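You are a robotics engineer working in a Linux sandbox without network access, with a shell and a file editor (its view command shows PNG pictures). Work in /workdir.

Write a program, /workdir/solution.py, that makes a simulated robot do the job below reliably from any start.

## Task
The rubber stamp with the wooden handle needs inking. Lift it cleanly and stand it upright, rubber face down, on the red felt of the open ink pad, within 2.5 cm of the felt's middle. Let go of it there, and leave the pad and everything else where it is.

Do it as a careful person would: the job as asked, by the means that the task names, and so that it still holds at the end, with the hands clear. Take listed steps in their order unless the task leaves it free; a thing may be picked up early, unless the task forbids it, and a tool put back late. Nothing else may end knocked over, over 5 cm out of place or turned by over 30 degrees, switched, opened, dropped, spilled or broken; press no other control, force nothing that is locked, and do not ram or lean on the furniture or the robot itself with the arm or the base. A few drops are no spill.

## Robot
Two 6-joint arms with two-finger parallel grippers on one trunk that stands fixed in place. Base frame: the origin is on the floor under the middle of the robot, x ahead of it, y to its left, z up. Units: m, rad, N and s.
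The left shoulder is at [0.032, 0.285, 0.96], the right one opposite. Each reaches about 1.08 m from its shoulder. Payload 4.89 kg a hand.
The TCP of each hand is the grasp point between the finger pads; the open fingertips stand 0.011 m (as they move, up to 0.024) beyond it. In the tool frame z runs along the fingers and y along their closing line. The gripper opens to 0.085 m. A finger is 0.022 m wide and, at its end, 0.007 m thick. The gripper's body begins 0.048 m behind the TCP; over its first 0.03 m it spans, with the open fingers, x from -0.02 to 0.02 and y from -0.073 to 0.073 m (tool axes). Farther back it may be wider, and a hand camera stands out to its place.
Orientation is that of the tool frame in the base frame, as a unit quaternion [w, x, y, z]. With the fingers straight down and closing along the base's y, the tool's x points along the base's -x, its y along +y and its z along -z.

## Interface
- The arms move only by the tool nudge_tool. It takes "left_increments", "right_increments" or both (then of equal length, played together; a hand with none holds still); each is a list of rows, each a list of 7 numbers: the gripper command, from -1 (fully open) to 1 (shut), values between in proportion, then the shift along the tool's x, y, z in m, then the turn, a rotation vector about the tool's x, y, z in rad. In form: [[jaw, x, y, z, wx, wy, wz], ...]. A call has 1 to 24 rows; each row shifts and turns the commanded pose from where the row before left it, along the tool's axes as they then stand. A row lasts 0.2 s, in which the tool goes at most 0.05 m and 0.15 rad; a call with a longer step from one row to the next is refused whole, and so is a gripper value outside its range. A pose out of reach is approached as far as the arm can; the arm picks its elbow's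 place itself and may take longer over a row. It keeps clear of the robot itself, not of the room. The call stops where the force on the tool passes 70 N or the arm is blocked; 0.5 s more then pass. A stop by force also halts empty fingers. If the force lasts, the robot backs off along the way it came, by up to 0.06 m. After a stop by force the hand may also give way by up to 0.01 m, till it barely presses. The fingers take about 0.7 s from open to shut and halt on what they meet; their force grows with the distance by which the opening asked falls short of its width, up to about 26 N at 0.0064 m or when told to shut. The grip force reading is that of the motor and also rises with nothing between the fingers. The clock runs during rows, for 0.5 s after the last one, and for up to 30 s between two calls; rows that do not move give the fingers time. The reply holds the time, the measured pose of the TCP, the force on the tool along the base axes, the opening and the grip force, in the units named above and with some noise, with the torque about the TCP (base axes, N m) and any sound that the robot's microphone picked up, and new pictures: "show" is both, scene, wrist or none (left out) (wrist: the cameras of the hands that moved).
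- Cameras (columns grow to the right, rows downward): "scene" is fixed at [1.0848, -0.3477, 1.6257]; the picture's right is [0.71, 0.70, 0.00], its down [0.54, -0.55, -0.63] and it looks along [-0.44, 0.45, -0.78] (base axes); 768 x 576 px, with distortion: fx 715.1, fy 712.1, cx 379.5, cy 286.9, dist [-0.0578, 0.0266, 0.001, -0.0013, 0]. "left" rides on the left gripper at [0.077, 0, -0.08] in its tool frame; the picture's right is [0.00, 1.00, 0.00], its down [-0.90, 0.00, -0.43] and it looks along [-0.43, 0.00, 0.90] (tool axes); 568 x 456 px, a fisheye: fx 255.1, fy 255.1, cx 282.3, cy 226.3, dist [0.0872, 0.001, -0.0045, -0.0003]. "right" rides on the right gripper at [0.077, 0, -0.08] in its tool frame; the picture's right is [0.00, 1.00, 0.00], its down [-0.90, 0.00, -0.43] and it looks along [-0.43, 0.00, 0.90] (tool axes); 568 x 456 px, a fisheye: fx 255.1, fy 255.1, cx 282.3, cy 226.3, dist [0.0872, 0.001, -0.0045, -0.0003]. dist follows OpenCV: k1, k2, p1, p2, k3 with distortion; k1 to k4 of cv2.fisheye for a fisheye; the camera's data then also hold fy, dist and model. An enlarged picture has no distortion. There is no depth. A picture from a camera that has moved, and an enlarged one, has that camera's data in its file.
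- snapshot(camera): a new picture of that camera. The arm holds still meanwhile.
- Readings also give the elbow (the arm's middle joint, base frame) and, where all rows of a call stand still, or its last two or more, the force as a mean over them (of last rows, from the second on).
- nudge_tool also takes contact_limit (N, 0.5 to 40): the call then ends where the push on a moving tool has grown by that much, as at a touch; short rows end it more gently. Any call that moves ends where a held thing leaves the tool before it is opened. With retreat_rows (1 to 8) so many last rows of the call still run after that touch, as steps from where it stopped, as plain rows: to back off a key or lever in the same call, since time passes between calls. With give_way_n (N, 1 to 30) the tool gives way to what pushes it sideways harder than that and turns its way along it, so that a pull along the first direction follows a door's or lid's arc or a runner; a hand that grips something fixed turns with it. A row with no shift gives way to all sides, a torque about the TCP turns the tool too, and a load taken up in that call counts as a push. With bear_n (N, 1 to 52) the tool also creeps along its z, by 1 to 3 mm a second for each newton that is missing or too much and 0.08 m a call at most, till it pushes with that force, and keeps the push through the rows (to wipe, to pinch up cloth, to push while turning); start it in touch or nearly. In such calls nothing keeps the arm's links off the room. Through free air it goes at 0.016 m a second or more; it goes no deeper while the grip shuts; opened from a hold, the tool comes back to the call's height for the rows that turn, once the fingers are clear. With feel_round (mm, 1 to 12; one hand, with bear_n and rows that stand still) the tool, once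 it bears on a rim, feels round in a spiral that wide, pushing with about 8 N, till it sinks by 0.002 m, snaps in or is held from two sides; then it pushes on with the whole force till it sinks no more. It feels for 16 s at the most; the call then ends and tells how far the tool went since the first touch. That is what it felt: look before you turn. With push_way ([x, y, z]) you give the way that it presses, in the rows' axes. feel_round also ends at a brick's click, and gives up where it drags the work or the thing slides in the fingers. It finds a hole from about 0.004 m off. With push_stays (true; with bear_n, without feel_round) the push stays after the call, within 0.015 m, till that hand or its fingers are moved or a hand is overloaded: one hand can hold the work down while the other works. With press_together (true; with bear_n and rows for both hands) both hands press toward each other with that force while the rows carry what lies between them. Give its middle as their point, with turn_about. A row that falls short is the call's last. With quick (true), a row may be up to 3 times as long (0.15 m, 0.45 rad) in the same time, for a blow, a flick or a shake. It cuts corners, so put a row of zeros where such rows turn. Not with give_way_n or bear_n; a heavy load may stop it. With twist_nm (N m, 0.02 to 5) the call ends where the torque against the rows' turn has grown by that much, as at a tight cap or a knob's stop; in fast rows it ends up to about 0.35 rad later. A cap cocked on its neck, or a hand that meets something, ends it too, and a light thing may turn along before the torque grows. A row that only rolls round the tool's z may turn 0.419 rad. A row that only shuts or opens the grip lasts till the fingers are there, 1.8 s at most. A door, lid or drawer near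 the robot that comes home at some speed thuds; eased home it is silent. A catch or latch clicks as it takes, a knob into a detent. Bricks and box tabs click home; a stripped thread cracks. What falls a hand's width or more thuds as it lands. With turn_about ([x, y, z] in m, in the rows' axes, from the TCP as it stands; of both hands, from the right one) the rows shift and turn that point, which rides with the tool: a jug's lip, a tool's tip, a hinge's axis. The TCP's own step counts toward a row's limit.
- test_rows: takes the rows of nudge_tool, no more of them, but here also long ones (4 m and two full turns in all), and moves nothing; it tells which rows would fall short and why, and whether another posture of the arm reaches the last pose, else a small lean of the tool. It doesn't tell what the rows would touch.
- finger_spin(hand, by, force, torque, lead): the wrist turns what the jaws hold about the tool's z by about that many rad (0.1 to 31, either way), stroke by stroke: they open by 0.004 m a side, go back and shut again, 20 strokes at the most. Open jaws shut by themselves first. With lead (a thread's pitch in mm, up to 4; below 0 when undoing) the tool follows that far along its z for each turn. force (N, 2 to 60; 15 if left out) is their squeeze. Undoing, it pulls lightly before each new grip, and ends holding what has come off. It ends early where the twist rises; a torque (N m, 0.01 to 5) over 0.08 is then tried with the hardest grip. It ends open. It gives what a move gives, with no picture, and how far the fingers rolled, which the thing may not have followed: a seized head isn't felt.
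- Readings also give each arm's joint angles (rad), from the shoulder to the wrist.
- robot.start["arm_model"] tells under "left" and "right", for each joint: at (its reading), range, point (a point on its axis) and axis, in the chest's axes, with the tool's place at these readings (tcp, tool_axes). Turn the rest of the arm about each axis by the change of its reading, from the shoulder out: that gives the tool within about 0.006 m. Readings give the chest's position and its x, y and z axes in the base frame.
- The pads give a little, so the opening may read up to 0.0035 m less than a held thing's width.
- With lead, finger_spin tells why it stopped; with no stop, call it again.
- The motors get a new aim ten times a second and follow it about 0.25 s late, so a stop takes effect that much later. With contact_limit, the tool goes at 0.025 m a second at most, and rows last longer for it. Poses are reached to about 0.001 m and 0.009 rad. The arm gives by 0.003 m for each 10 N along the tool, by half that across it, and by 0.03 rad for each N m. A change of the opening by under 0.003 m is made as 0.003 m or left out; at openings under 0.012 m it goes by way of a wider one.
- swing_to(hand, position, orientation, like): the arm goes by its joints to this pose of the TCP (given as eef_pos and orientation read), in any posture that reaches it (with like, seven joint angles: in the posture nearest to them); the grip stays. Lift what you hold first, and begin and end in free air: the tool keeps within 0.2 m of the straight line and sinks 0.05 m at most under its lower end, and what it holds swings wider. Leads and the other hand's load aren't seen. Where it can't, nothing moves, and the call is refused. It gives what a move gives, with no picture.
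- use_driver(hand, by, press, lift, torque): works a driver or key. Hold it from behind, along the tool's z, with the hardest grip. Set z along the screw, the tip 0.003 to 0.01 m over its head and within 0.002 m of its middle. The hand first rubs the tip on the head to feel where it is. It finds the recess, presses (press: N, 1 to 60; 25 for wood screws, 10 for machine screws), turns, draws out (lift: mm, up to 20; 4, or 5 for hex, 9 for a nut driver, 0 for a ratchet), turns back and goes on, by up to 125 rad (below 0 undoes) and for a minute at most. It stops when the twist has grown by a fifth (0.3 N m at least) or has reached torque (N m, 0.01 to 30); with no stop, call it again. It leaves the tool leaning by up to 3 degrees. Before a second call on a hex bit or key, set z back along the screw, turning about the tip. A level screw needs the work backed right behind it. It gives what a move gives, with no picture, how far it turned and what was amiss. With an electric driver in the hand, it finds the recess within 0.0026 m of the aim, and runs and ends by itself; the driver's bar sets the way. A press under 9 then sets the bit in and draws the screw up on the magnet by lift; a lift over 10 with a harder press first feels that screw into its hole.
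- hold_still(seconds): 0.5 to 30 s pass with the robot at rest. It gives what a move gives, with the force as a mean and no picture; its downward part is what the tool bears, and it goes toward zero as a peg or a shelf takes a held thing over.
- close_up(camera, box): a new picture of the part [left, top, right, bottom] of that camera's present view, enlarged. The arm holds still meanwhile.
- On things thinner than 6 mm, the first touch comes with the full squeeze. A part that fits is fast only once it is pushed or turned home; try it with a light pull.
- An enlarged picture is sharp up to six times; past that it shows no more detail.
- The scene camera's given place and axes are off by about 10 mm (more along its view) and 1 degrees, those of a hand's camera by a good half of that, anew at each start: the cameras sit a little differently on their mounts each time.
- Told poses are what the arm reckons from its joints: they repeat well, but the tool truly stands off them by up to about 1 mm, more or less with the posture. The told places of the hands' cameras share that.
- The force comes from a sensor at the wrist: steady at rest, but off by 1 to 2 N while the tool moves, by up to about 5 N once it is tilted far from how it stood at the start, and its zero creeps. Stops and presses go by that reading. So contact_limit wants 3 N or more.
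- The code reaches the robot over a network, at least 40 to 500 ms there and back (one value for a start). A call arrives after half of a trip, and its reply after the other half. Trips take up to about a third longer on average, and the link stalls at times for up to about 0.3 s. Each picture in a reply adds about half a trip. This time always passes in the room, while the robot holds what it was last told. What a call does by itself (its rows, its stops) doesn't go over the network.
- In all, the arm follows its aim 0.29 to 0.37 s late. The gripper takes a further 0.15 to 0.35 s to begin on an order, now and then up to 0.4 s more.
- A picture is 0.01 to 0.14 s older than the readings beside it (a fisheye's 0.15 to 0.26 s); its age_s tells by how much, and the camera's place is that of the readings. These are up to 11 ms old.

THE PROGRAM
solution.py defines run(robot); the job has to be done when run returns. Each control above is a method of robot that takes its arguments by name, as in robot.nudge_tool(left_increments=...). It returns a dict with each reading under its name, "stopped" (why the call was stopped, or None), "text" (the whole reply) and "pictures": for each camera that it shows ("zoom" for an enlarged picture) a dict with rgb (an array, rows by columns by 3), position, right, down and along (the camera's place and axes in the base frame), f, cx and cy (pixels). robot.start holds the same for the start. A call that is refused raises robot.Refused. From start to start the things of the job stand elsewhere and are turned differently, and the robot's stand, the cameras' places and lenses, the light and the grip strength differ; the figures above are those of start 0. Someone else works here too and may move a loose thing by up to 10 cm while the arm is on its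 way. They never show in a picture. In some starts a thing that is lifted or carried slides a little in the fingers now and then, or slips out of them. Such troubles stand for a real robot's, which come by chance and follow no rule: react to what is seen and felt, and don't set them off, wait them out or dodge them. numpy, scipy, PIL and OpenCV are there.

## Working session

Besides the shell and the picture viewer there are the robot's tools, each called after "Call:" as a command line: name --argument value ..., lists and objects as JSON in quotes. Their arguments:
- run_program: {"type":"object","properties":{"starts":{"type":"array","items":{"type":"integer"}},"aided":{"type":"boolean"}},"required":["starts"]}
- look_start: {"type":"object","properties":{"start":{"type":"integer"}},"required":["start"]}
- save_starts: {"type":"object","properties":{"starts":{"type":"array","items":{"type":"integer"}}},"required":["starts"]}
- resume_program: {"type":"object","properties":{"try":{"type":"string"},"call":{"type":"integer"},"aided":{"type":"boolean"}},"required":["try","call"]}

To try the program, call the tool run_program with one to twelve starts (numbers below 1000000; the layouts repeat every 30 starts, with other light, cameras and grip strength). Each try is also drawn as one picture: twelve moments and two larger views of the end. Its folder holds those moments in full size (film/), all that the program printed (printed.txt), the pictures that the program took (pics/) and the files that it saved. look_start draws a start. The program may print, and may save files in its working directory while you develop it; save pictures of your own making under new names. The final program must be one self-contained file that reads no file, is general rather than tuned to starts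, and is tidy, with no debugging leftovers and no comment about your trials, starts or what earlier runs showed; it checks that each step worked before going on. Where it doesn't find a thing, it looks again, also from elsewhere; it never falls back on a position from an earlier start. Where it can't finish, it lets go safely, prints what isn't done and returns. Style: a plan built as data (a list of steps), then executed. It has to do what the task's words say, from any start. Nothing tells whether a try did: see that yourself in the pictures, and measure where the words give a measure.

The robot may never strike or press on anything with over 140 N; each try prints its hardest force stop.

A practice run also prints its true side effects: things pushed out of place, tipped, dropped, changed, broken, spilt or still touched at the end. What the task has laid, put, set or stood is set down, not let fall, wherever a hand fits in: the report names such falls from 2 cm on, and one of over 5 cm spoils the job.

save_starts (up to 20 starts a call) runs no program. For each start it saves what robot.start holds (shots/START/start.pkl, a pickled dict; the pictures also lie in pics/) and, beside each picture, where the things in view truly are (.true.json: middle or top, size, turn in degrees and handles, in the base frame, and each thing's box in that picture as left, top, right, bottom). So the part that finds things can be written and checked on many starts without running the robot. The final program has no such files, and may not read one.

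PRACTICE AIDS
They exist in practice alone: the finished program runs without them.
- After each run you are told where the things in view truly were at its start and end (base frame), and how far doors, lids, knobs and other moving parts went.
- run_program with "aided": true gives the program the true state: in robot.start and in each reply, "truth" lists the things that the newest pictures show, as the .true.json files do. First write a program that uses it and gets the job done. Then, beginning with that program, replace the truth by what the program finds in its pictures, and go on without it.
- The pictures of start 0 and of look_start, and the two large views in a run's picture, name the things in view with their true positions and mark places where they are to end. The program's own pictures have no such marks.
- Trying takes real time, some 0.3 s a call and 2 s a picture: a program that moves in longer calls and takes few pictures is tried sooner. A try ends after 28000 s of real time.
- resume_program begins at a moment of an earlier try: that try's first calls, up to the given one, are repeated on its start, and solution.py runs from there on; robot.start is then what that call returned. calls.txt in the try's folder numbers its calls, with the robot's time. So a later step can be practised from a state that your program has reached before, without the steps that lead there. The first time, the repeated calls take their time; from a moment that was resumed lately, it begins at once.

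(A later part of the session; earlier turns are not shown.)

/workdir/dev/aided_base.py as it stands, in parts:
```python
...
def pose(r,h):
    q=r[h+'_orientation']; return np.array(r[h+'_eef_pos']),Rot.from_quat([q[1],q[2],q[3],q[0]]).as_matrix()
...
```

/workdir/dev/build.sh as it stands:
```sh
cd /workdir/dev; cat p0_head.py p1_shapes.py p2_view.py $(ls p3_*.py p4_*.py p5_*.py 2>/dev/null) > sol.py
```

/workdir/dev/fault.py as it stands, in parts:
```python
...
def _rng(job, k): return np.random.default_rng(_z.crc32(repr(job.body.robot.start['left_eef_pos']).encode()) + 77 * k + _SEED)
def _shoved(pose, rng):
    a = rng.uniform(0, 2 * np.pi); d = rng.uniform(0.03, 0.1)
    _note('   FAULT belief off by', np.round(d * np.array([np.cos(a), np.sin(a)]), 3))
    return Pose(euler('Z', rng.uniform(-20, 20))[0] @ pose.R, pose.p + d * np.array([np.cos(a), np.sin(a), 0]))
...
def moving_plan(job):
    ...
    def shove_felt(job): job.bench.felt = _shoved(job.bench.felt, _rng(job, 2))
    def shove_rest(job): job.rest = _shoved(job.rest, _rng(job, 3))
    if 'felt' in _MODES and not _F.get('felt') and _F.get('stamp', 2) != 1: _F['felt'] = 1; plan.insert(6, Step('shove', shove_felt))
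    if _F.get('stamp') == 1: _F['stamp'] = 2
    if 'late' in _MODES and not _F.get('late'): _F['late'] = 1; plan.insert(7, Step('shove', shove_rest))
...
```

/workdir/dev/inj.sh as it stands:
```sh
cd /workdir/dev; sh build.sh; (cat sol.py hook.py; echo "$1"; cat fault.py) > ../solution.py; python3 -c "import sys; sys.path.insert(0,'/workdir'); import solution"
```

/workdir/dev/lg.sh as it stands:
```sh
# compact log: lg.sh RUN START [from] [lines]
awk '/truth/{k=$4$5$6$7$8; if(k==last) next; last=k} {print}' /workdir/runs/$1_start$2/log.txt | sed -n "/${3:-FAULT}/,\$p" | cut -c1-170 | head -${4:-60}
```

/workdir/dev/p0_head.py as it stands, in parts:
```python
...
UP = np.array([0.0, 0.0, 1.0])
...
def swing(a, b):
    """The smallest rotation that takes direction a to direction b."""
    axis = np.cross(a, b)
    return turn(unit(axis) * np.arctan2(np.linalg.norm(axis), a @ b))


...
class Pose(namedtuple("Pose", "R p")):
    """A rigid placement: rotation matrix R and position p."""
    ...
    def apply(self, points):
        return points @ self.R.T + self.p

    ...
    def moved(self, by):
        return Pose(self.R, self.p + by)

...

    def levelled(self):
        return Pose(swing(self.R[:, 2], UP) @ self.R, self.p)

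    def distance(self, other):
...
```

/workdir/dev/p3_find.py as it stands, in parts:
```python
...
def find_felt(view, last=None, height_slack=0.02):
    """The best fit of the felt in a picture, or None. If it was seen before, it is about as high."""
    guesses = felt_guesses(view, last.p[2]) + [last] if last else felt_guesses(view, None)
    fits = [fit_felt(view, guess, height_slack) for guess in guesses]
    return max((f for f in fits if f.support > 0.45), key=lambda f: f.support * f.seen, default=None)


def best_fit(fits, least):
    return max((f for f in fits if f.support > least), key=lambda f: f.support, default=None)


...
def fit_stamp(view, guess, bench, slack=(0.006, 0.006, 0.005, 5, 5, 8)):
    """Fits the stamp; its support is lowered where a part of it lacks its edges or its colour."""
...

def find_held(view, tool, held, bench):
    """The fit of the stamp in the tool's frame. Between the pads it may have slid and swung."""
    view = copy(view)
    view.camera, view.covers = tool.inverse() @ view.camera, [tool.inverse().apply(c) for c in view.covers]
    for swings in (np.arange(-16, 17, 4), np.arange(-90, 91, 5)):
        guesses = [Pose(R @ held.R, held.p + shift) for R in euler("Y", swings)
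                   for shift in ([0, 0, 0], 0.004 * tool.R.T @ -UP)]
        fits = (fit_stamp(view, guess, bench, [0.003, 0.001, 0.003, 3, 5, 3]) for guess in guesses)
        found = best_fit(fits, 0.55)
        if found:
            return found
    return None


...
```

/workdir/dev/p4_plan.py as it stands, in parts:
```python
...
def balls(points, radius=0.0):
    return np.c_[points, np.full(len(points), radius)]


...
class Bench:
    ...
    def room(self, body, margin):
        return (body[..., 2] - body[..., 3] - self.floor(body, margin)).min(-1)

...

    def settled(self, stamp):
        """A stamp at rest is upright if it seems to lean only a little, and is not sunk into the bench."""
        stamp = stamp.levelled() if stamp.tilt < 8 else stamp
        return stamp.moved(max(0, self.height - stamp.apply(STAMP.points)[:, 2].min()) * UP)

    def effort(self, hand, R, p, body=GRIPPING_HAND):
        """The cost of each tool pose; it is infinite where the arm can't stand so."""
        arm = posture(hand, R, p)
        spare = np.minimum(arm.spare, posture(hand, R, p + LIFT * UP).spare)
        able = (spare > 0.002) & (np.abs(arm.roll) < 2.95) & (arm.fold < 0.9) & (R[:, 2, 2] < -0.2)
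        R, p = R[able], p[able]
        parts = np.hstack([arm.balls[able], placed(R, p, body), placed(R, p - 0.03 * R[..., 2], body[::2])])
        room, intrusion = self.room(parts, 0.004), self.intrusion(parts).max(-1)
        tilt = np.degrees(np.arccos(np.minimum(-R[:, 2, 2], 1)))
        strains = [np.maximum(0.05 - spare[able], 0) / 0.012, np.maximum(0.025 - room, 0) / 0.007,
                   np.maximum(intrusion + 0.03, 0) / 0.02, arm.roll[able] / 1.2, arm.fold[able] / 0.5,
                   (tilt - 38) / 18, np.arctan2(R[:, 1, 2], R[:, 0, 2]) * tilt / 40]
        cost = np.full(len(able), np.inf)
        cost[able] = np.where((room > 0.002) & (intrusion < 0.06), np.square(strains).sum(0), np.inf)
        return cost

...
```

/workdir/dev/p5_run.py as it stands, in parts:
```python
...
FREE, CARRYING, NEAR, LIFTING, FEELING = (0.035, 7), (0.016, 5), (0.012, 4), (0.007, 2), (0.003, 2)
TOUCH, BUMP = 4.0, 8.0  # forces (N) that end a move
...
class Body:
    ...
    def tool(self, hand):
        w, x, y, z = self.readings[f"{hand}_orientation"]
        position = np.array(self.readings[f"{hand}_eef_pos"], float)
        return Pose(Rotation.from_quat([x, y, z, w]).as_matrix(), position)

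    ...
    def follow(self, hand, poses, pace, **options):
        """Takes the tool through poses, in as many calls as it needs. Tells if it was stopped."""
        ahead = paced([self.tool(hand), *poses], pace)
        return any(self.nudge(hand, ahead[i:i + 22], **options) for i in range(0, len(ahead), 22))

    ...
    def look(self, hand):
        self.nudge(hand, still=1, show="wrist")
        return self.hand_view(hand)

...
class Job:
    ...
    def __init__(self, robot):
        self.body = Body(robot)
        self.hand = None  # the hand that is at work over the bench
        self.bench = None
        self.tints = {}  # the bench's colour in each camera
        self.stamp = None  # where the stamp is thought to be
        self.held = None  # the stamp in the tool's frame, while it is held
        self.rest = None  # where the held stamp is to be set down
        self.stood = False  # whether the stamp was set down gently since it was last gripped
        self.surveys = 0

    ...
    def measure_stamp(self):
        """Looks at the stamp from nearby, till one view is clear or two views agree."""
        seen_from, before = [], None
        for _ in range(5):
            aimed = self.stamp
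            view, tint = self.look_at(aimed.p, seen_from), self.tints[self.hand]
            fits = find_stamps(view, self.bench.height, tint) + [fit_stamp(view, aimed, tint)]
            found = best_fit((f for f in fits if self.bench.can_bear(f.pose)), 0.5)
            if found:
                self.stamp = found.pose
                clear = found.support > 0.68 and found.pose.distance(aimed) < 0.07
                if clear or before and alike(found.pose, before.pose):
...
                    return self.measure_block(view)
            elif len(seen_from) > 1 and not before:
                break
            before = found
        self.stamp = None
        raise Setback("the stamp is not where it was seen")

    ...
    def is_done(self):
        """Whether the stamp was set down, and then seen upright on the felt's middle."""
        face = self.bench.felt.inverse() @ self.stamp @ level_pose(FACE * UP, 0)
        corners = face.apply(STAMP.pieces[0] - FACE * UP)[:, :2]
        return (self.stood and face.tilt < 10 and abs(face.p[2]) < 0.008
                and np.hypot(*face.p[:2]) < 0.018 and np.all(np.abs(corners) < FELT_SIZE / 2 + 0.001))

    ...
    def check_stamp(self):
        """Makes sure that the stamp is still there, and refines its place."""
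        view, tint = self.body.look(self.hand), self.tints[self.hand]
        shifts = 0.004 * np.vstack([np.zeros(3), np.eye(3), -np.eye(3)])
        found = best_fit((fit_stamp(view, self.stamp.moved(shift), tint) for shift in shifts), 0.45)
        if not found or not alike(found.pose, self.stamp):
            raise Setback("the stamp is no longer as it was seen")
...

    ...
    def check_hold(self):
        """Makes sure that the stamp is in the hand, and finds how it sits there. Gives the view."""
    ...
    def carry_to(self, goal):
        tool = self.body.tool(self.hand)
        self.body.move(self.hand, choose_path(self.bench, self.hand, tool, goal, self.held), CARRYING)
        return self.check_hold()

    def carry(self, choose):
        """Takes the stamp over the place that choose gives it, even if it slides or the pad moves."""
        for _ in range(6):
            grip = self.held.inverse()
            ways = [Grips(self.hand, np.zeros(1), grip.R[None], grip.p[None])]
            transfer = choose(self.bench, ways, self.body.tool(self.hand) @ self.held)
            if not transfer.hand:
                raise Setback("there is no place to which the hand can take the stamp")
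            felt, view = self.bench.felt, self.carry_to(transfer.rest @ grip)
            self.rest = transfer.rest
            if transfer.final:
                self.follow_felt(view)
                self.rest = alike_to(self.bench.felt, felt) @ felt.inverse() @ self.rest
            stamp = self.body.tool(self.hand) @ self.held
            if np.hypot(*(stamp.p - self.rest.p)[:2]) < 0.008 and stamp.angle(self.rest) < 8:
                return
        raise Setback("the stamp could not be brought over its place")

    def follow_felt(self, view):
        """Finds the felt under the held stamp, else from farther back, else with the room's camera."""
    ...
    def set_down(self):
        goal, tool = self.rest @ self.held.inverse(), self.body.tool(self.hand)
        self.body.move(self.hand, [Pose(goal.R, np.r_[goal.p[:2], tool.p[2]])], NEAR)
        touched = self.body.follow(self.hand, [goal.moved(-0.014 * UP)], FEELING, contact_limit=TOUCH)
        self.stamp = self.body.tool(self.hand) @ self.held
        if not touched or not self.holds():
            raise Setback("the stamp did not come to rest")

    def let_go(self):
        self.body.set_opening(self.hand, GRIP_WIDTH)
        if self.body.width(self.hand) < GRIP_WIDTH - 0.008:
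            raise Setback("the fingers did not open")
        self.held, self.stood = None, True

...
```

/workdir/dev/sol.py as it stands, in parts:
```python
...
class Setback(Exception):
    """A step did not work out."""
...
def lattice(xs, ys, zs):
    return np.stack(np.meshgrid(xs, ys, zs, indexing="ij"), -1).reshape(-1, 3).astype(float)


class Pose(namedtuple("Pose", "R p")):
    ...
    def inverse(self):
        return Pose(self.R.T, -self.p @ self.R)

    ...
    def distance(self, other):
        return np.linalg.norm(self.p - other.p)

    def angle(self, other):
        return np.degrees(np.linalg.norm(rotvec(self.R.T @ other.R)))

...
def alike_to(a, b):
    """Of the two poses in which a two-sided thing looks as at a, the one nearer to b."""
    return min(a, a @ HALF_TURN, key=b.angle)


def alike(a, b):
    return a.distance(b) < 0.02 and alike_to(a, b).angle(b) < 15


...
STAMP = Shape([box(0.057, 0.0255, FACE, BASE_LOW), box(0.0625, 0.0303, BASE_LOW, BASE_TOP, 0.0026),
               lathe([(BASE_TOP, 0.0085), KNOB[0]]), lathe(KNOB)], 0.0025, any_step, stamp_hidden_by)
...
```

View /workdir/dev/a.png

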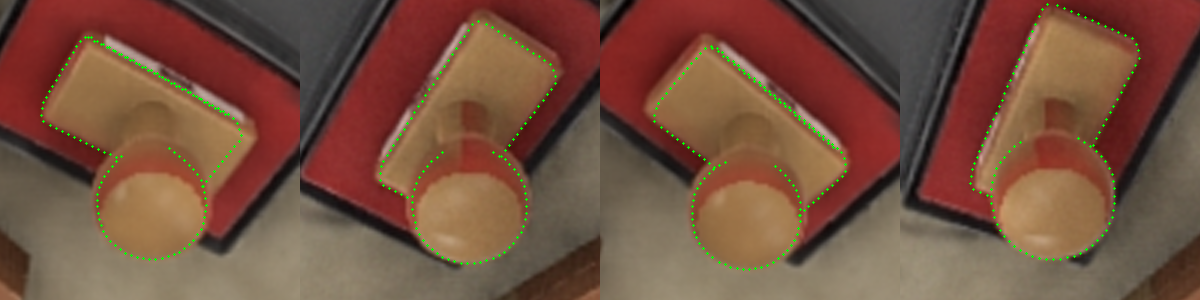

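```bash
cd /workdir/dev; python3 - <<'EOF'
p=open('p4_plan.py').read()
old=p[p.index("    def settled(self"):p.index("    def effort(self")]
p=p.replace(old,'''    def settled(self, stamp, eye):
        """A picture tells distance poorly: brings a stamp that seems sunk in back along the line of sight."""
        stamp = stamp.levelled(8)
        sunk = max(0, -self.room(balls(stamp.apply(STAMP.points)), -0.008))
        return stamp.moved(sunk * (eye - stamp.p) / (eye - stamp.p)[2])

''')
open('p4_plan.py','w').write(p)
h=open('p0_head.py').read()
h=h.replace('''    def levelled(self):
        return Pose(swing(self.R[:, 2], UP) @ self.R, self.p)
''','''    def levelled(self, within):
        """Upright, if it leans by less than so many degrees."""
        return Pose(swing(self.R[:, 2], UP) @ self.R, self.p) if self.tilt < within else self
''')
open('p0_head.py','w').write(h)
s=open('p5_run.py').read()
s=s.replace("self.stamp = self.bench.settled(found.pose)\n                    return","self.stamp = self.bench.settled(found.pose, view.camera.p)\n                    return")
s=s.replace("self.stamp = self.bench.settled(found.pose)\n","self.stamp = found.pose.levelled(8)\n")
s=s.replace("abs(face.p[2]) < 0.008","face.p[2] < 0.012")
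open('p5_run.py','w').write(s)
EOF
grep -n "levelled\|settled" p?_*.py; sh inj.sh "_DROPS=0; _SEED=2; _TILT=(25,40); _MODES=['late']"
```

```text
p0_head.py:71:    def levelled(self, within):
p4_plan.py:96:    def settled(self, stamp, eye):
p4_plan.py:98:        stamp = stamp.levelled(8)
p5_run.py:189:                    self.stamp = self.bench.settled(found.pose, view.camera.p)
p5_run.py:228:        self.stamp = found.pose.levelled(8)
```

Call:
run_program --starts '[11,12,15,19,20,24,28,29]' --aided true

```text
start 11: the program ran to its end; ended at 119 s after 54 calls; force stops 0; side effects: none; picture: runs/014_start11/film.png
truly, at the start (base frame, m): rubber stamp middle [0.87, 0.053, 0.919], turned 0.0 degrees; ink pad top [0.975, 0.256, 0.864], turned 126.0 degrees; thickness gauge lever middle [0.979, 0.398, 1.226], turned to -0.0 degrees (shut 0.0, open 70.0); thickness gauge probe middle [1.01, 0.45, 1.123], slid to -0.0 (shut 0.0, open 0.07)
truly, at the end (base frame, m): rubber stamp middle [0.975, 0.256, 0.903], turned -54.0 degrees; ink pad top [0.975, 0.256, 0.864], turned 126.0 degrees; thickness gauge lever middle [0.979, 0.398, 1.226], turned to -0.0 degrees (shut 0.0, open 70.0); ink pad middle [0.946, 0.235, 0.858], turned 126.0 degrees; thickness gauge probe middle [1.01, 0.45, 1.123], slid to -0.0 (shut 0.0, open 0.07); half-lap joint sample middle [0.87, 0.053, 0.865], turned 90.0 degrees
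truly, parts that move: thickness gauge lever turns from 0 (shut) to 70 (open) degrees: -0 at the start, -0 to -0 on the way, -0 at the end; thickness gauge probe slides from 0 (shut) to 70 (open) mm: -0 at the start, -0 to -0 on the way, -0 at the end; thickness gauge switch switch turns from 0 (shut) to 90 (open) degrees: -0 at the start, -0 to -0 on the way, -0 at the end
Done: the stamp stands on the middle of the felt.

start 12: the program ran to its end; ended at 152 s after 63 calls; force stops 0; side effects: none; picture: runs/014_start12/film.png
truly, at the start (base frame, m): rubber stamp middle [0.923, -0.08, 0.919], turned 0.0 degrees; ink pad top [1.035, -0.072, 0.864], turned 174.0 degrees; thickness gauge lever middle [0.979, 0.398, 1.226], turned to -0.0 degrees (shut 0.0, open 70.0)
truly, at the end (base frame, m): rubber stamp middle [1.033, -0.072, 0.903], turned -6.0 degrees; ink pad top [1.035, -0.072, 0.864], turned 174.0 degrees; half-lap joint sample middle [0.923, -0.08, 0.865], turned 90.0 degrees; ink pad middle [1.031, -0.108, 0.858], turned 174.0 degrees; inspection card middle [1.2, -0.05, 0.851], turned 0.0 degrees
truly, parts that move: thickness gauge lever turns from 0 (shut) to 70 (open) degrees: -0 at the start, -0 to -0 on the way, -0 at the end
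Setback in the step to come near the stamp: the stamp is no longer as it was seen.
Done: the stamp stands on the middle of the felt.

start 15: the program ran to its end; ended at 125 s after 53 calls; force stops 0; side effects: none; picture: runs/014_start15/film.png
truly, at the start (base frame, m): rubber stamp middle [0.978, -0.08, 0.919], turned 0.0 degrees; ink pad top [0.793, 0.191, 0.864], turned -129.0 degrees; ink pad middle [0.821, 0.168, 0.858], turned -129.0 degrees
truly, at the end (base frame, m): rubber stamp middle [0.792, 0.191, 0.903], turned 51.0 degrees; ink pad top [0.793, 0.191, 0.864], turned -128.0 degrees; ink pad middle [0.821, 0.168, 0.858], turned -128.0 degrees; thickness gauge lever middle [1.029, 0.398, 1.226], turned to -0.0 degrees (shut 0.0, open 70.0); thickness gauge probe middle [1.06, 0.45, 1.123], slid to -0.0 (shut 0.0, open 0.07); half-lap joint sample middle [0.978, -0.08, 0.865], turned 90.0 degrees
truly, parts that move: thickness gauge lever turns from 0 (shut) to 70 (open) degrees: -0 at the start, -0 to -0 on the way, -0 at the end; thickness gauge probe slides from 0 (shut) to 70 (open) mm: -0 at the start, -0 to -0 on the way, -0 at the end
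Done: the stamp stands on the middle of the felt.

start 19: the program ran to its end; ended at 106 s after 41 calls; force stops 0; side effects: none; picture: runs/014_start19/film.png
truly, at the start (base frame, m): rubber stamp middle [1.065, -0.08, 0.919], turned 0.0 degrees; ink pad top [0.941, 0.144, 0.864], turned -47.0 degrees
truly, at the end (base frame, m): rubber stamp middle [0.94, 0.143, 0.903], turned -35.0 degrees; ink pad top [0.941, 0.144, 0.864], turned -47.0 degrees; ink pad middle [0.968, 0.169, 0.858], turned -47.0 degrees; half-lap joint sample middle [1.065, -0.08, 0.865], turned 90.0 degrees; thickness gauge lever middle [1.029, 0.398, 1.226], turned to -0.0 degrees (shut 0.0, open 70.0); thickness gauge probe middle [1.06, 0.45, 1.123], slid to -0.0 (shut 0.0, open 0.07)
truly, parts that move: thickness gauge lever turns from 0 (shut) to 70 (open) degrees: -0 at the start, -0 to -0 on the way, -0 at the end; thickness gauge probe slides from 0 (shut) to 70 (open) mm: -0 at the start, -0 to -0 on the way, -0 at the end
Setback in the step to come near the stamp: the stamp is no longer as it was seen.
Done: the stamp stands on the middle of the felt.

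start 20: the program ran to its end; ended at 150 s after 57 calls; force stops 0; side effects: none; picture: runs/014_start20/film.png
truly, at the start (base frame, m): rubber stamp middle [0.943, -0.08, 0.919], turned 0.0 degrees; ink pad top [0.838, -0.023, 0.864], turned 108.0 degrees; ink pad middle [0.804, -0.034, 0.858], turned 108.0 degrees
truly, at the end (base frame, m): rubber stamp middle [0.838, -0.021, 0.903], turned -71.0 degrees; ink pad top [0.838, -0.023, 0.864], turned 108.0 degrees; ink pad middle [0.804, -0.034, 0.858], turned 108.0 degrees; half-lap joint sample middle [0.943, -0.08, 0.865], turned 90.0 degrees; inspection card middle [1.2, -0.05, 0.851], turned 0.0 degrees
truly, parts that move: thickness gauge lever turns from 0 (shut) to 70 (open) degrees: -0 at the start, -0 to -0 on the way, -0 at the end
Done: the stamp stands on the middle of the felt.

start 24: the program ran to its end; ended at 114 s after 52 calls; force stops 0; side effects: none; picture: runs/014_start24/film.png
truly, at the start (base frame, m): rubber stamp middle [1.021, -0.13, 0.919], turned 0.0 degrees; ink pad top [0.906, -0.115, 0.864], turned 70.0 degrees
truly, at the end (base frame, m): rubber stamp middle [0.907, -0.115, 0.903], turned 71.0 degrees; ink pad top [0.906, -0.115, 0.864], turned 70.0 degrees; ink pad middle [0.872, -0.103, 0.858], turned 70.0 degrees; half-lap joint sample middle [1.021, -0.13, 0.865], turned 90.0 degrees; inspection card middle [1.2, -0.1, 0.851], turned 0.0 degrees
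truly, parts that move: thickness gauge lever turns from 0 (shut) to 70 (open) degrees: -0 at the start, -0 to -0 on the way, -0 at the end; thickness gauge probe slides from 0 (shut) to 70 (open) mm: -0 at the start, -0 to -0 on the way, -0 at the end; strapping machine switch switch turns from 0 (shut) to 90 (open) degrees: -0 at the start, -0 to -0 on the way, -0 at the end
Done: the stamp stands on the middle of the felt.

start 28: the program ran to its end; ended at 406 s after 136 calls; force stops 0; side effects: stamp tipped; stamp on the floor; picture: runs/014_start28/film.png
truly, at the start (base frame, m): rubber stamp middle [0.879, -0.03, 0.919], turned 0.0 degrees; ink pad top [0.791, 0.272, 0.864], turned 15.0 degrees; half-lap joint sample middle [0.879, -0.03, 0.865], turned 90.0 degrees; ink pad middle [0.781, 0.307, 0.858], turned 15.0 degrees
truly, at the end (base frame, m): rubber stamp middle [0.542, 1.125, 0.016], turned 145.0 degrees; ink pad top [0.791, 0.272, 0.864], turned 16.0 degrees; half-lap joint sample middle [0.879, -0.03, 0.865], turned 90.0 degrees; ink pad middle [0.781, 0.307, 0.858], turned 16.0 degrees
truly, parts that move: thickness gauge lever turns from 0 (shut) to 70 (open) degrees: -0 at the start, -0 to -0 on the way, -0 at the end; thickness gauge probe slides from 0 (shut) to 70 (open) mm: -0 at the start, -0 to -0 on the way, -0 at the end; thickness gauge switch switch turns from 0 (shut) to 90 (open) degrees: -0 at the start, -0 to -0 on the way, -0 at the end
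Setback in the step to look at the stamp: the stamp is not where it was seen.
Setback in the step to look at the stamp: the stamp is not where it was seen.
Setback in the step to look at the stamp: the stamp is not where it was seen.
Setback in the step to look at the stamp: the stamp is not where it was seen.
Setback in the step to look at the stamp: the stamp is not where it was seen.
Setback in the step to look at the stamp: the stamp is not where it was seen.
Setback in the step to look at the stamp: the stamp is not where it was seen.
Setback in the step to look at the stamp: the stamp is not where it was seen.
Setback in the step to look at the stamp: the stamp is not where it was seen.
Not done: the stamp was not seen standing on the middle of the felt.

start 29: the program ran to its end; ended at 131 s after 55 calls; force stops 0; side effects: none; picture: runs/014_start29/film.png
truly, at the start (base frame, m): rubber stamp middle [0.813, -0.08, 0.919], turned 0.0 degrees; ink pad top [0.999, -0.026, 0.864], turned -98.0 degrees; half-lap joint sample middle [0.813, -0.08, 0.865], turned 90.0 degrees
truly, at the end (base frame, m): rubber stamp middle [0.997, -0.027, 0.903], turned 83.0 degrees; ink pad top [0.999, -0.027, 0.864], turned -98.0 degrees; ink pad middle [1.035, -0.032, 0.858], turned -98.0 degrees; half-lap joint sample middle [0.813, -0.08, 0.865], turned 90.0 degrees; inspection card middle [1.2, -0.05, 0.851], turned 0.0 degrees; thickness gauge lever middle [0.979, 0.398, 1.226], turned to -0.0 degrees (shut 0.0, open 70.0); thickness gauge probe middle [1.01, 0.45, 1.123], slid to -0.0 (shut 0.0, open 0.07)
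truly, parts that move: thickness gauge lever turns from 0 (shut) to 70 (open) degrees: -0 at the start, -0 to -0 on the way, -0 at the end; thickness gauge probe slides from 0 (shut) to 70 (open) mm: -0 at the start, -0 to -0 on the way, -0 at the end
Done: the stamp stands on the middle of the felt.
```

```bash
cd /workdir; sh dev/lg.sh 014 28 FAULT 22; echo; sh dev/lg.sh 014 19 "^look at the felt" 9; echo;  sh dev/lg.sh 014 12 "FAULT" 24;  for s in 11 15 20 24 29; do echo == $s; sh dev/lg.sh 014 $s FAULT 14 | grep -E "truth|FAULT" | tail -3; done
```

```text
   FAULT belief off by [-0.057 -0.028]
shove | call 24 t=65 cpu 0.0 | right [0.79  0.27  0.945] az69 t41 _ w0.0301 | stamp [0.79  0.27  0.946] y15 t0
      call 25 truth [0.734, 0.242, 0.947] 8.0 1
      call 26 STOP stopped in row 10 (right hand): the force on the tool changed by as much as was asked; the commanded pose now 
      call 26 truth [0.734, 0.242, 0.927] 8.0 1
set the stamp down | call 26 t=70 cpu 0.0 | right [0.735 0.243 0.925] az62 t40 _ w0.0301 | stamp [0.734 0.242 0.926] y9 t0
      call 27 truth [0.715, 0.236, 0.921] 15.0 18
let go | call 27 t=72 cpu 0.0 | right [0.735 0.243 0.925] az62 t40 _ w0.0563 | stamp [0.734 0.242 0.926] y9 t0
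      call 28 heard: thud, thud
      call 28 truth [0.529, 1.107, 0.016] 145.0 89
withdraw | call 29 t=77 cpu 0.0 | right [0.707 0.192 0.993] az62 t40 _ w0.0851 | stamp [0.734 0.242 0.926] y9 t0
look over the bench | call 29 t=77 cpu 0.0 | right [0.707 0.192 0.993] az62 t40 _ w0.0851 | stamp [0.734 0.242 0.926] y9 t0
      find_felt [0.79  0.27  0.863] y16 t0 0.92/1.00
look at the felt | call 31 t=80 cpu 0.3 | right [0.769 0.232 1.015] az60 t36 _ w0.0851 | stamp [0.734 0.242 0.926] y9 t0
      best_fit [0.803 0.018 0.932] y-81 t55 0.47
      best_fit [0.61  0.171 0.947] y135 t2 0.48
look at the stamp | call 35 t=89 cpu 4.9 | right [0.634 0.26  1.092] az-11 t46 _ w0.0851 | stamp None
PRINT Setback in the step to look at the stamp: the stamp is not where it was seen.
lower the load | call 35 t=89 cpu 0.0 | right [0.634 0.26  1.092] az-11 t46 _ w0.0851 | stamp None
back away | call 35 t=89 cpu 0.0 | right [0.634 0.26  1.092] az-11 t46 _ w0.0851 | stamp None
      find_felt [0.78  0.256 0.876] y15 t0 0.78/1.00
      find_felt [0.785 0.271 0.869] y16 t0 0.89/1.00

look at the felt | call 8 t=22 cpu 0.3 | left [0.933 0.142 1.003] az-10 t24 _ w0.0851 | stamp [ 1.109 -0.104  0.909] y2 t7
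      best_fit [ 1.07  -0.084  0.931] y179 t3 0.75
look at the stamp | call 10 t=26 cpu 2.2 | left [ 0.95  -0.011  1.122] az-30 t49 _ w0.0851 | stamp [ 1.07  -0.084  0.931] y179 t0
      choose_transfer 28.4 right final=True rest [0.939 0.144 0.924] y144 t0 tool [0.939 0.144 0.923] az6 t60 _
make room for the hand | call 11 t=34 cpu 0.0 | right [ 0.48 -0.5   1.15] az1 t20 _ w0.0851 | stamp [ 1.07  -0.084  0.931] y179 t0
      best_fit [ 1.072 -0.077  0.933] y174 t7 0.31
come near the stamp | call 14 t=43 cpu 0.2 | right [ 1.004 -0.141  0.98 ] az40 t60 _ w0.0563 | stamp [ 1.07  -0.084  0.931] y179 t0
PRINT Setback in the step to come near the stamp: the stamp is no longer as it was seen.
lower the load | call 14 t=43 cpu 0.0 | right [ 1.004 -0.141  0.98 ] az40 t60 _ w0.0563 | stamp [ 1.07  -0.084  0.931] y179 t0

   FAULT belief off by [-0.052 -0.067]
shove | call 22 t=56 cpu 0.0 | right [ 1.033 -0.073  0.947] az15 t50 _ w0.0299 | stamp [ 1.033 -0.073  0.948] y-6 t0
      call 23 truth [0.982, -0.139, 0.948] -11.0 1
      call 24 STOP stopped in row 13 (right hand): the force on the tool changed by as much as was asked; the commanded pose now 
      call 24 truth [0.983, -0.139, 0.92] -11.0 1
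set the stamp down | call 24 t=62 cpu 0.0 | right [ 0.983 -0.14   0.92 ] az9 t50 _ w0.0299 | stamp [ 0.983 -0.139  0.92 ] y-11 t0
      call 25 truth [0.993, -0.14, 0.918] -12.0 7
let go | call 25 t=65 cpu 0.0 | right [ 0.983 -0.14   0.92 ] az9 t50 _ w0.0565 | stamp [ 0.983 -0.139  0.92 ] y-11 t0
withdraw | call 27 t=70 cpu 0.0 | right [ 0.915 -0.151  0.977] az10 t50 _ w0.0853 | stamp [ 0.983 -0.139  0.92 ] y-11 t0
look over the bench | call 27 t=70 cpu 0.0 | right [ 0.915 -0.151  0.977] az10 t50 _ w0.0853 | stamp [ 0.983 -0.139  0.92 ] y-11 t0
      find_felt [ 1.033 -0.073  0.865] y174 t0 0.96/1.00
look at the felt | call 29 t=73 cpu 0.2 | right [ 0.934 -0.09   1.031] az10 t46 _ w0.0853 | stamp [ 0.983 -0.139  0.92 ] y-11 t0
      best_fit [ 0.99  -0.141  0.921] y-7 t4 0.65
      best_fit [ 0.983 -0.137  0.925] y-8 t6 0.75
look at the stamp | call 33 t=82 cpu 4.3 | right [ 0.902 -0.09   1.088] az-30 t46 _ w0.0853 | stamp [ 0.979 -0.134  0.928] y-8 t0
      choose_transfer 2.3 right final=True rest [ 1.033 -0.073  0.926] y-6 t0 tool [ 1.033 -0.073  0.925] az17 t50 _
make room for the hand | call 33 t=82 cpu 0.0 | right [ 0.902 -0.09   1.088] az-30 t46 _ w0.0853 | stamp [ 0.979 -0.134  0.928] y-8 t0
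      best_fit [ 0.98  -0.141  0.932] y-17 t2 0.29
come near the stamp | call 36 t=91 cpu 0.1 | right [ 0.904 -0.154  0.992] az15 t50 _ w0.0565 | stamp [ 0.979 -0.134  0.928] y-8 t0
PRINT Setback in the step to come near the stamp: the stamp is no longer as it was seen.
lower the load | call 36 t=91 cpu 0.0 | right [ 0.904 -0.154  0.992] az15 t50 _ w0.0565 | stamp [ 0.979 -0.134  0.928] y-8 t0
back away | call 38 t=96 cpu 0.0 | right [ 0.852 -0.168  1.056] az15 t50 _ w0.0853 | stamp [ 0.979 -0.134  0.928] y-8 t0
look over the bench | call 38 t=96 cpu 0.0 | right [ 0.852 -0.168  1.056] az15 t50 _ w0.0853 | stamp [ 0.979 -0.134  0.928] y-8 t0
      find_felt [ 1.034 -0.073  0.865] y174 t0 0.94/1.00
== 11
      call 23 truth [0.944, 0.21, 0.946] -45.0 1
      call 24 truth [0.944, 0.21, 0.926] -45.0 2
      call 25 truth [0.94, 0.205, 0.915] -53.0 0
== 15
      call 23 truth [0.783, 0.156, 0.95] 44.0 2
      call 24 truth [0.783, 0.157, 0.927] 44.0 2
      call 25 truth [0.783, 0.157, 0.926] 43.0 2
== 20
      call 23 truth [0.77, 0.035, 0.946] -71.0 1
      call 24 truth [0.769, 0.034, 0.926] -71.0 1
      call 25 truth [0.76, 0.044, 0.915] -74.0 10
== 24
      call 23 truth [0.816, -0.139, 0.947] 73.0 3
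      call 24 truth [0.816, -0.139, 0.92] 73.0 3
      call 25 truth [0.82, -0.126, 0.918] 74.0 8
== 29
      call 26 truth [1.022, 0.036, 0.927] 99.0 1
      call 27 truth [1.025, 0.052, 0.922] 102.0 15
      call 28 truth [1.025, 0.059, 0.918] 105.0 22
```

View /workdir/runs/014_start28/film.png

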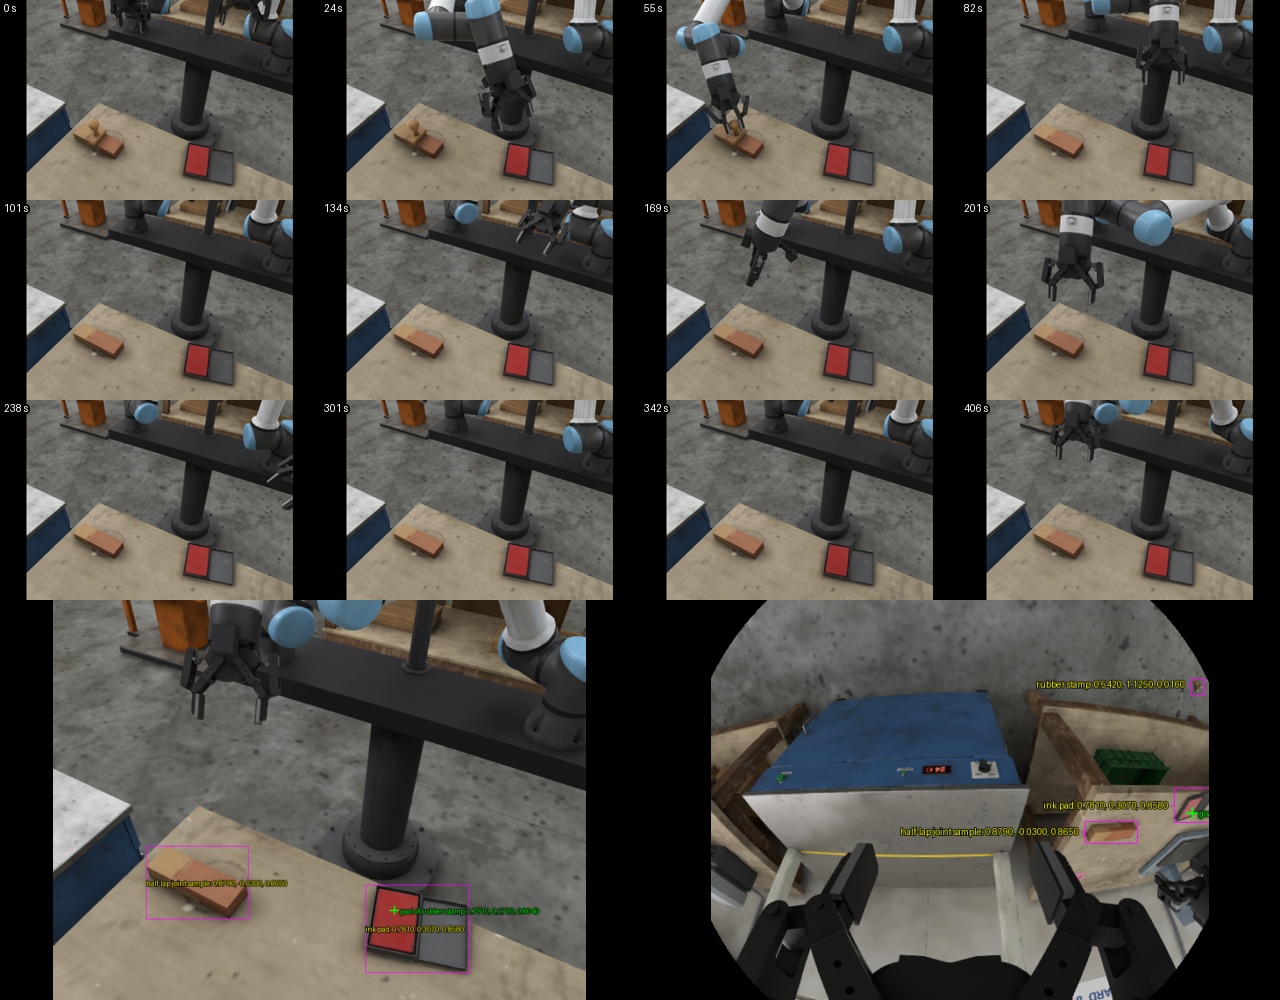

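```bash
cd /workdir/dev; python3 - <<'EOF'
f=open('p3_find.py').read()
f=f.replace('''def find_held(''','''def find_again(view, stamp, bench):
    """The fit of the stamp close to where it is thought to be, or None."""
    for shifts in (0.004 * np.vstack([np.zeros(3), np.eye(3), -np.eye(3)]), 0.008 * lattice(*[[-1, 0, 1]] * 3)):
        fits = (fit_stamp(view, stamp.moved(shift), bench) for shift in shifts)
        found = best_fit((f for f in fits if alike(f.pose, stamp)), 0.5)
        if found:
            return found
    return None


def find_held(''')
open('p3_find.py','w').write(f)
s=open('p5_run.py').read()
old=s[s.index("        view, tint = self.body.look(self.hand), self.tints[self.hand]\n        shifts"):s.index('            raise Setback("the stamp is no longer as it was seen")')]
s=s.replace(old,'''        found = find_again(self.body.look(self.hand), self.stamp, self.tints[self.hand])
        if not found:
''')
s=s.replace('''        self.rest = None  # where the held stamp is to be set down
''','''        self.transfer = None  # where the held stamp is to be set down
''')
old=s[s.index("            felt, view = self.bench.felt, self.carry_to(transfer.rest @ grip)"):s.index('        raise Setback("the stamp could not be brought')]
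s=s.replace(old,'''            felt, view = self.bench.felt, self.carry_to(transfer.rest @ grip)
            if transfer.final:
                self.follow_felt(view)
            rest = alike_to(self.bench.felt, felt) @ felt.inverse() @ transfer.rest
            stamp = self.body.tool(self.hand) @ self.held
            if np.hypot(*(stamp.p - rest.p)[:2]) < 0.008 and stamp.angle(rest) < 8:
                self.transfer = transfer._replace(rest=rest)
                return
''')
s=s.replace("goal, tool = self.rest @ self.held.inverse()","goal, tool = self.transfer.rest @ self.held.inverse()")
old=s[s.index("        touched = self.body.follow("):s.index("    def let_go")]
s=s.replace(old,'''        if not self.body.follow(self.hand, [goal.moved(-0.014 * UP)], FEELING, contact_limit=TOUCH):
            raise Setback("the stamp met nothing to stand on")
        view = self.check_hold()
        found = self.transfer.final and find_felt(view, self.bench.felt, 0.003)
        if found and found.pose.distance(self.bench.felt) > 0.015:
            self.bench.felt = found.pose
            raise Setback("the pad has been moved")

''')
open('p5_run.py','w').write(s)
t=open('fault.py').read()
t=t.replace("def shove_rest(job): job.rest = _shoved(job.rest, _rng(job, 3))","""def shove_rest(job):
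        old = job.bench.felt; job.bench.felt = _shoved(old, _rng(job, 3))
        job.transfer = job.transfer._replace(rest=job.bench.felt @ old.inverse() @ job.transfer.rest)""")
open('fault.py','w').write(t)
EOF
sh inj.sh "_DROPS=0; _SEED=2; _TILT=(25,40); _MODES=['late']"
```

```text
(no output)
```

Call:
run_program --starts '[11,12,19,20,28,29]' --aided true

```text
start 11: the program ran to its end; ended at 138 s after 61 calls; force stops 0; side effects: none; picture: runs/015_start11/film.png
truly, at the start (base frame, m): rubber stamp middle [0.87, 0.053, 0.919], turned 0.0 degrees; ink pad top [0.975, 0.256, 0.864], turned 126.0 degrees; thickness gauge lever middle [0.979, 0.398, 1.226], turned to -0.0 degrees (shut 0.0, open 70.0); thickness gauge probe middle [1.01, 0.45, 1.123], slid to -0.0 (shut 0.0, open 0.07)
truly, at the end (base frame, m): rubber stamp middle [0.974, 0.256, 0.903], turned -54.0 degrees; ink pad top [0.975, 0.256, 0.864], turned 126.0 degrees; thickness gauge lever middle [0.979, 0.398, 1.226], turned to -0.0 degrees (shut 0.0, open 70.0); thickness gauge probe middle [1.01, 0.45, 1.123], slid to -0.0 (shut 0.0, open 0.07); ink pad middle [0.946, 0.235, 0.858], turned 126.0 degrees; half-lap joint sample middle [0.87, 0.053, 0.865], turned 90.0 degrees
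truly, parts that move: thickness gauge lever turns from 0 (shut) to 70 (open) degrees: -0 at the start, -0 to -0 on the way, -0 at the end; thickness gauge probe slides from 0 (shut) to 70 (open) mm: -0 at the start, -0 to -0 on the way, -0 at the end; thickness gauge switch switch turns from 0 (shut) to 90 (open) degrees: -0 at the start, -0 to -0 on the way, -0 at the end; strapping machine switch switch turns from 0 (shut) to 90 (open) degrees: -0 at the start, -0 to -0 on the way, -0 at the end
Setback in the step to set the stamp down: the pad has been moved.
Done: the stamp stands on the middle of the felt.

start 12: the program ran to its end; ended at 150 s after 61 calls; force stops 0; side effects: none; picture: runs/015_start12/film.png
truly, at the start (base frame, m): rubber stamp middle [0.923, -0.08, 0.919], turned 0.0 degrees; ink pad top [1.035, -0.072, 0.864], turned 174.0 degrees; thickness gauge lever middle [0.979, 0.398, 1.226], turned to -0.0 degrees (shut 0.0, open 70.0)
truly, at the end (base frame, m): rubber stamp middle [1.034, -0.072, 0.903], turned -6.0 degrees; ink pad top [1.035, -0.072, 0.864], turned 174.0 degrees; half-lap joint sample middle [0.923, -0.08, 0.865], turned 90.0 degrees; ink pad middle [1.031, -0.108, 0.858], turned 174.0 degrees; inspection card middle [1.2, -0.05, 0.851], turned 0.0 degrees
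truly, parts that move: thickness gauge lever turns from 0 (shut) to 70 (open) degrees: -0 at the start, -0 to -0 on the way, -0 at the end; thickness gauge probe slides from 0 (shut) to 70 (open) mm: -0 at the start, -0 to -0 on the way, -0 at the end
Setback in the step to set the stamp down: the pad has been moved.
Done: the stamp stands on the middle of the felt.

start 19: the program ran to its end; ended at 167 s after 64 calls; force stops 0; side effects: none; picture: runs/015_start19/film.png
truly, at the start (base frame, m): rubber stamp middle [1.065, -0.08, 0.919], turned 0.0 degrees; ink pad top [0.941, 0.144, 0.864], turned -47.0 degrees
truly, at the end (base frame, m): rubber stamp middle [0.941, 0.145, 0.903], turned -47.0 degrees; ink pad top [0.941, 0.144, 0.864], turned -47.0 degrees; ink pad middle [0.968, 0.169, 0.858], turned -47.0 degrees; half-lap joint sample middle [1.065, -0.08, 0.865], turned 90.0 degrees; thickness gauge lever middle [1.029, 0.398, 1.226], turned to -0.0 degrees (shut 0.0, open 70.0); thickness gauge probe middle [1.06, 0.45, 1.123], slid to -0.0 (shut 0.0, open 0.07)
truly, parts that move: thickness gauge lever turns from 0 (shut) to 70 (open) degrees: -0 at the start, -0 to -0 on the way, -0 at the end; thickness gauge probe slides from 0 (shut) to 70 (open) mm: -0 at the start, -0 to -0 on the way, -0 at the end
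Setback in the step to set the stamp down: the stamp met nothing to stand on.
Done: the stamp stands on the middle of the felt.

start 20: the program ran to its end; ended at 151 s after 59 calls; force stops 0; side effects: none; picture: runs/015_start20/film.png
truly, at the start (base frame, m): rubber stamp middle [0.943, -0.08, 0.919], turned 0.0 degrees; ink pad top [0.838, -0.023, 0.864], turned 108.0 degrees; ink pad middle [0.804, -0.034, 0.858], turned 108.0 degrees
truly, at the end (base frame, m): rubber stamp middle [0.839, -0.022, 0.903], turned -71.0 degrees; ink pad top [0.838, -0.023, 0.864], turned 108.0 degrees; ink pad middle [0.804, -0.034, 0.858], turned 108.0 degrees; half-lap joint sample middle [0.943, -0.08, 0.865], turned 90.0 degrees; inspection card middle [1.2, -0.05, 0.851], turned 0.0 degrees
truly, parts that move: thickness gauge lever turns from 0 (shut) to 70 (open) degrees: -0 at the start, -0 to -0 on the way, -0 at the end
Done: the stamp stands on the middle of the felt.

start 28: the program ran to its end; ended at 146 s after 63 calls; force stops 0; side effects: none; picture: runs/015_start28/film.png
truly, at the start (base frame, m): rubber stamp middle [0.879, -0.03, 0.919], turned 0.0 degrees; ink pad top [0.791, 0.272, 0.864], turned 15.0 degrees; half-lap joint sample middle [0.879, -0.03, 0.865], turned 90.0 degrees; ink pad middle [0.781, 0.307, 0.858], turned 15.0 degrees
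truly, at the end (base frame, m): rubber stamp middle [0.791, 0.272, 0.903], turned 14.0 degrees; ink pad top [0.791, 0.272, 0.864], turned 15.0 degrees; ink pad middle [0.781, 0.307, 0.858], turned 15.0 degrees; half-lap joint sample middle [0.879, -0.03, 0.865], turned 90.0 degrees; thickness gauge lever middle [1.029, 0.448, 1.226], turned to -0.0 degrees (shut 0.0, open 70.0); thickness gauge probe middle [1.06, 0.5, 1.123], slid to -0.0 (shut 0.0, open 0.07)
truly, parts that move: thickness gauge lever turns from 0 (shut) to 70 (open) degrees: -0 at the start, -0 to -0 on the way, -0 at the end; thickness gauge probe slides from 0 (shut) to 70 (open) mm: -0 at the start, -0 to -0 on the way, -0 at the end; strapping machine switch switch turns from 0 (shut) to 90 (open) degrees: -0 at the start, -0 to -0 on the way, -0 at the end
Setback in the step to set the stamp down: the pad has been moved.
Done: the stamp stands on the middle of the felt.

start 29: the program ran to its end; ended at 114 s after 51 calls; force stops 0; side effects: none; picture: runs/015_start29/film.png
truly, at the start (base frame, m): rubber stamp middle [0.813, -0.08, 0.919], turned 0.0 degrees; ink pad top [0.999, -0.026, 0.864], turned -98.0 degrees; half-lap joint sample middle [0.813, -0.08, 0.865], turned 90.0 degrees
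truly, at the end (base frame, m): rubber stamp middle [0.999, -0.026, 0.903], turned 84.0 degrees; ink pad top [0.999, -0.026, 0.864], turned -98.0 degrees; half-lap joint sample middle [0.813, -0.08, 0.865], turned 90.0 degrees; ink pad middle [1.035, -0.031, 0.858], turned -98.0 degrees; inspection card middle [1.2, -0.05, 0.851], turned 0.0 degrees
truly, parts that move: thickness gauge lever turns from 0 (shut) to 70 (open) degrees: -0 at the start, -0 to -0 on the way, -0 at the end
Setback in the step to carry the stamp: stopped in row 13 (right hand): the held thing left the tool.
Done: the stamp stands on the middle of the felt.
```

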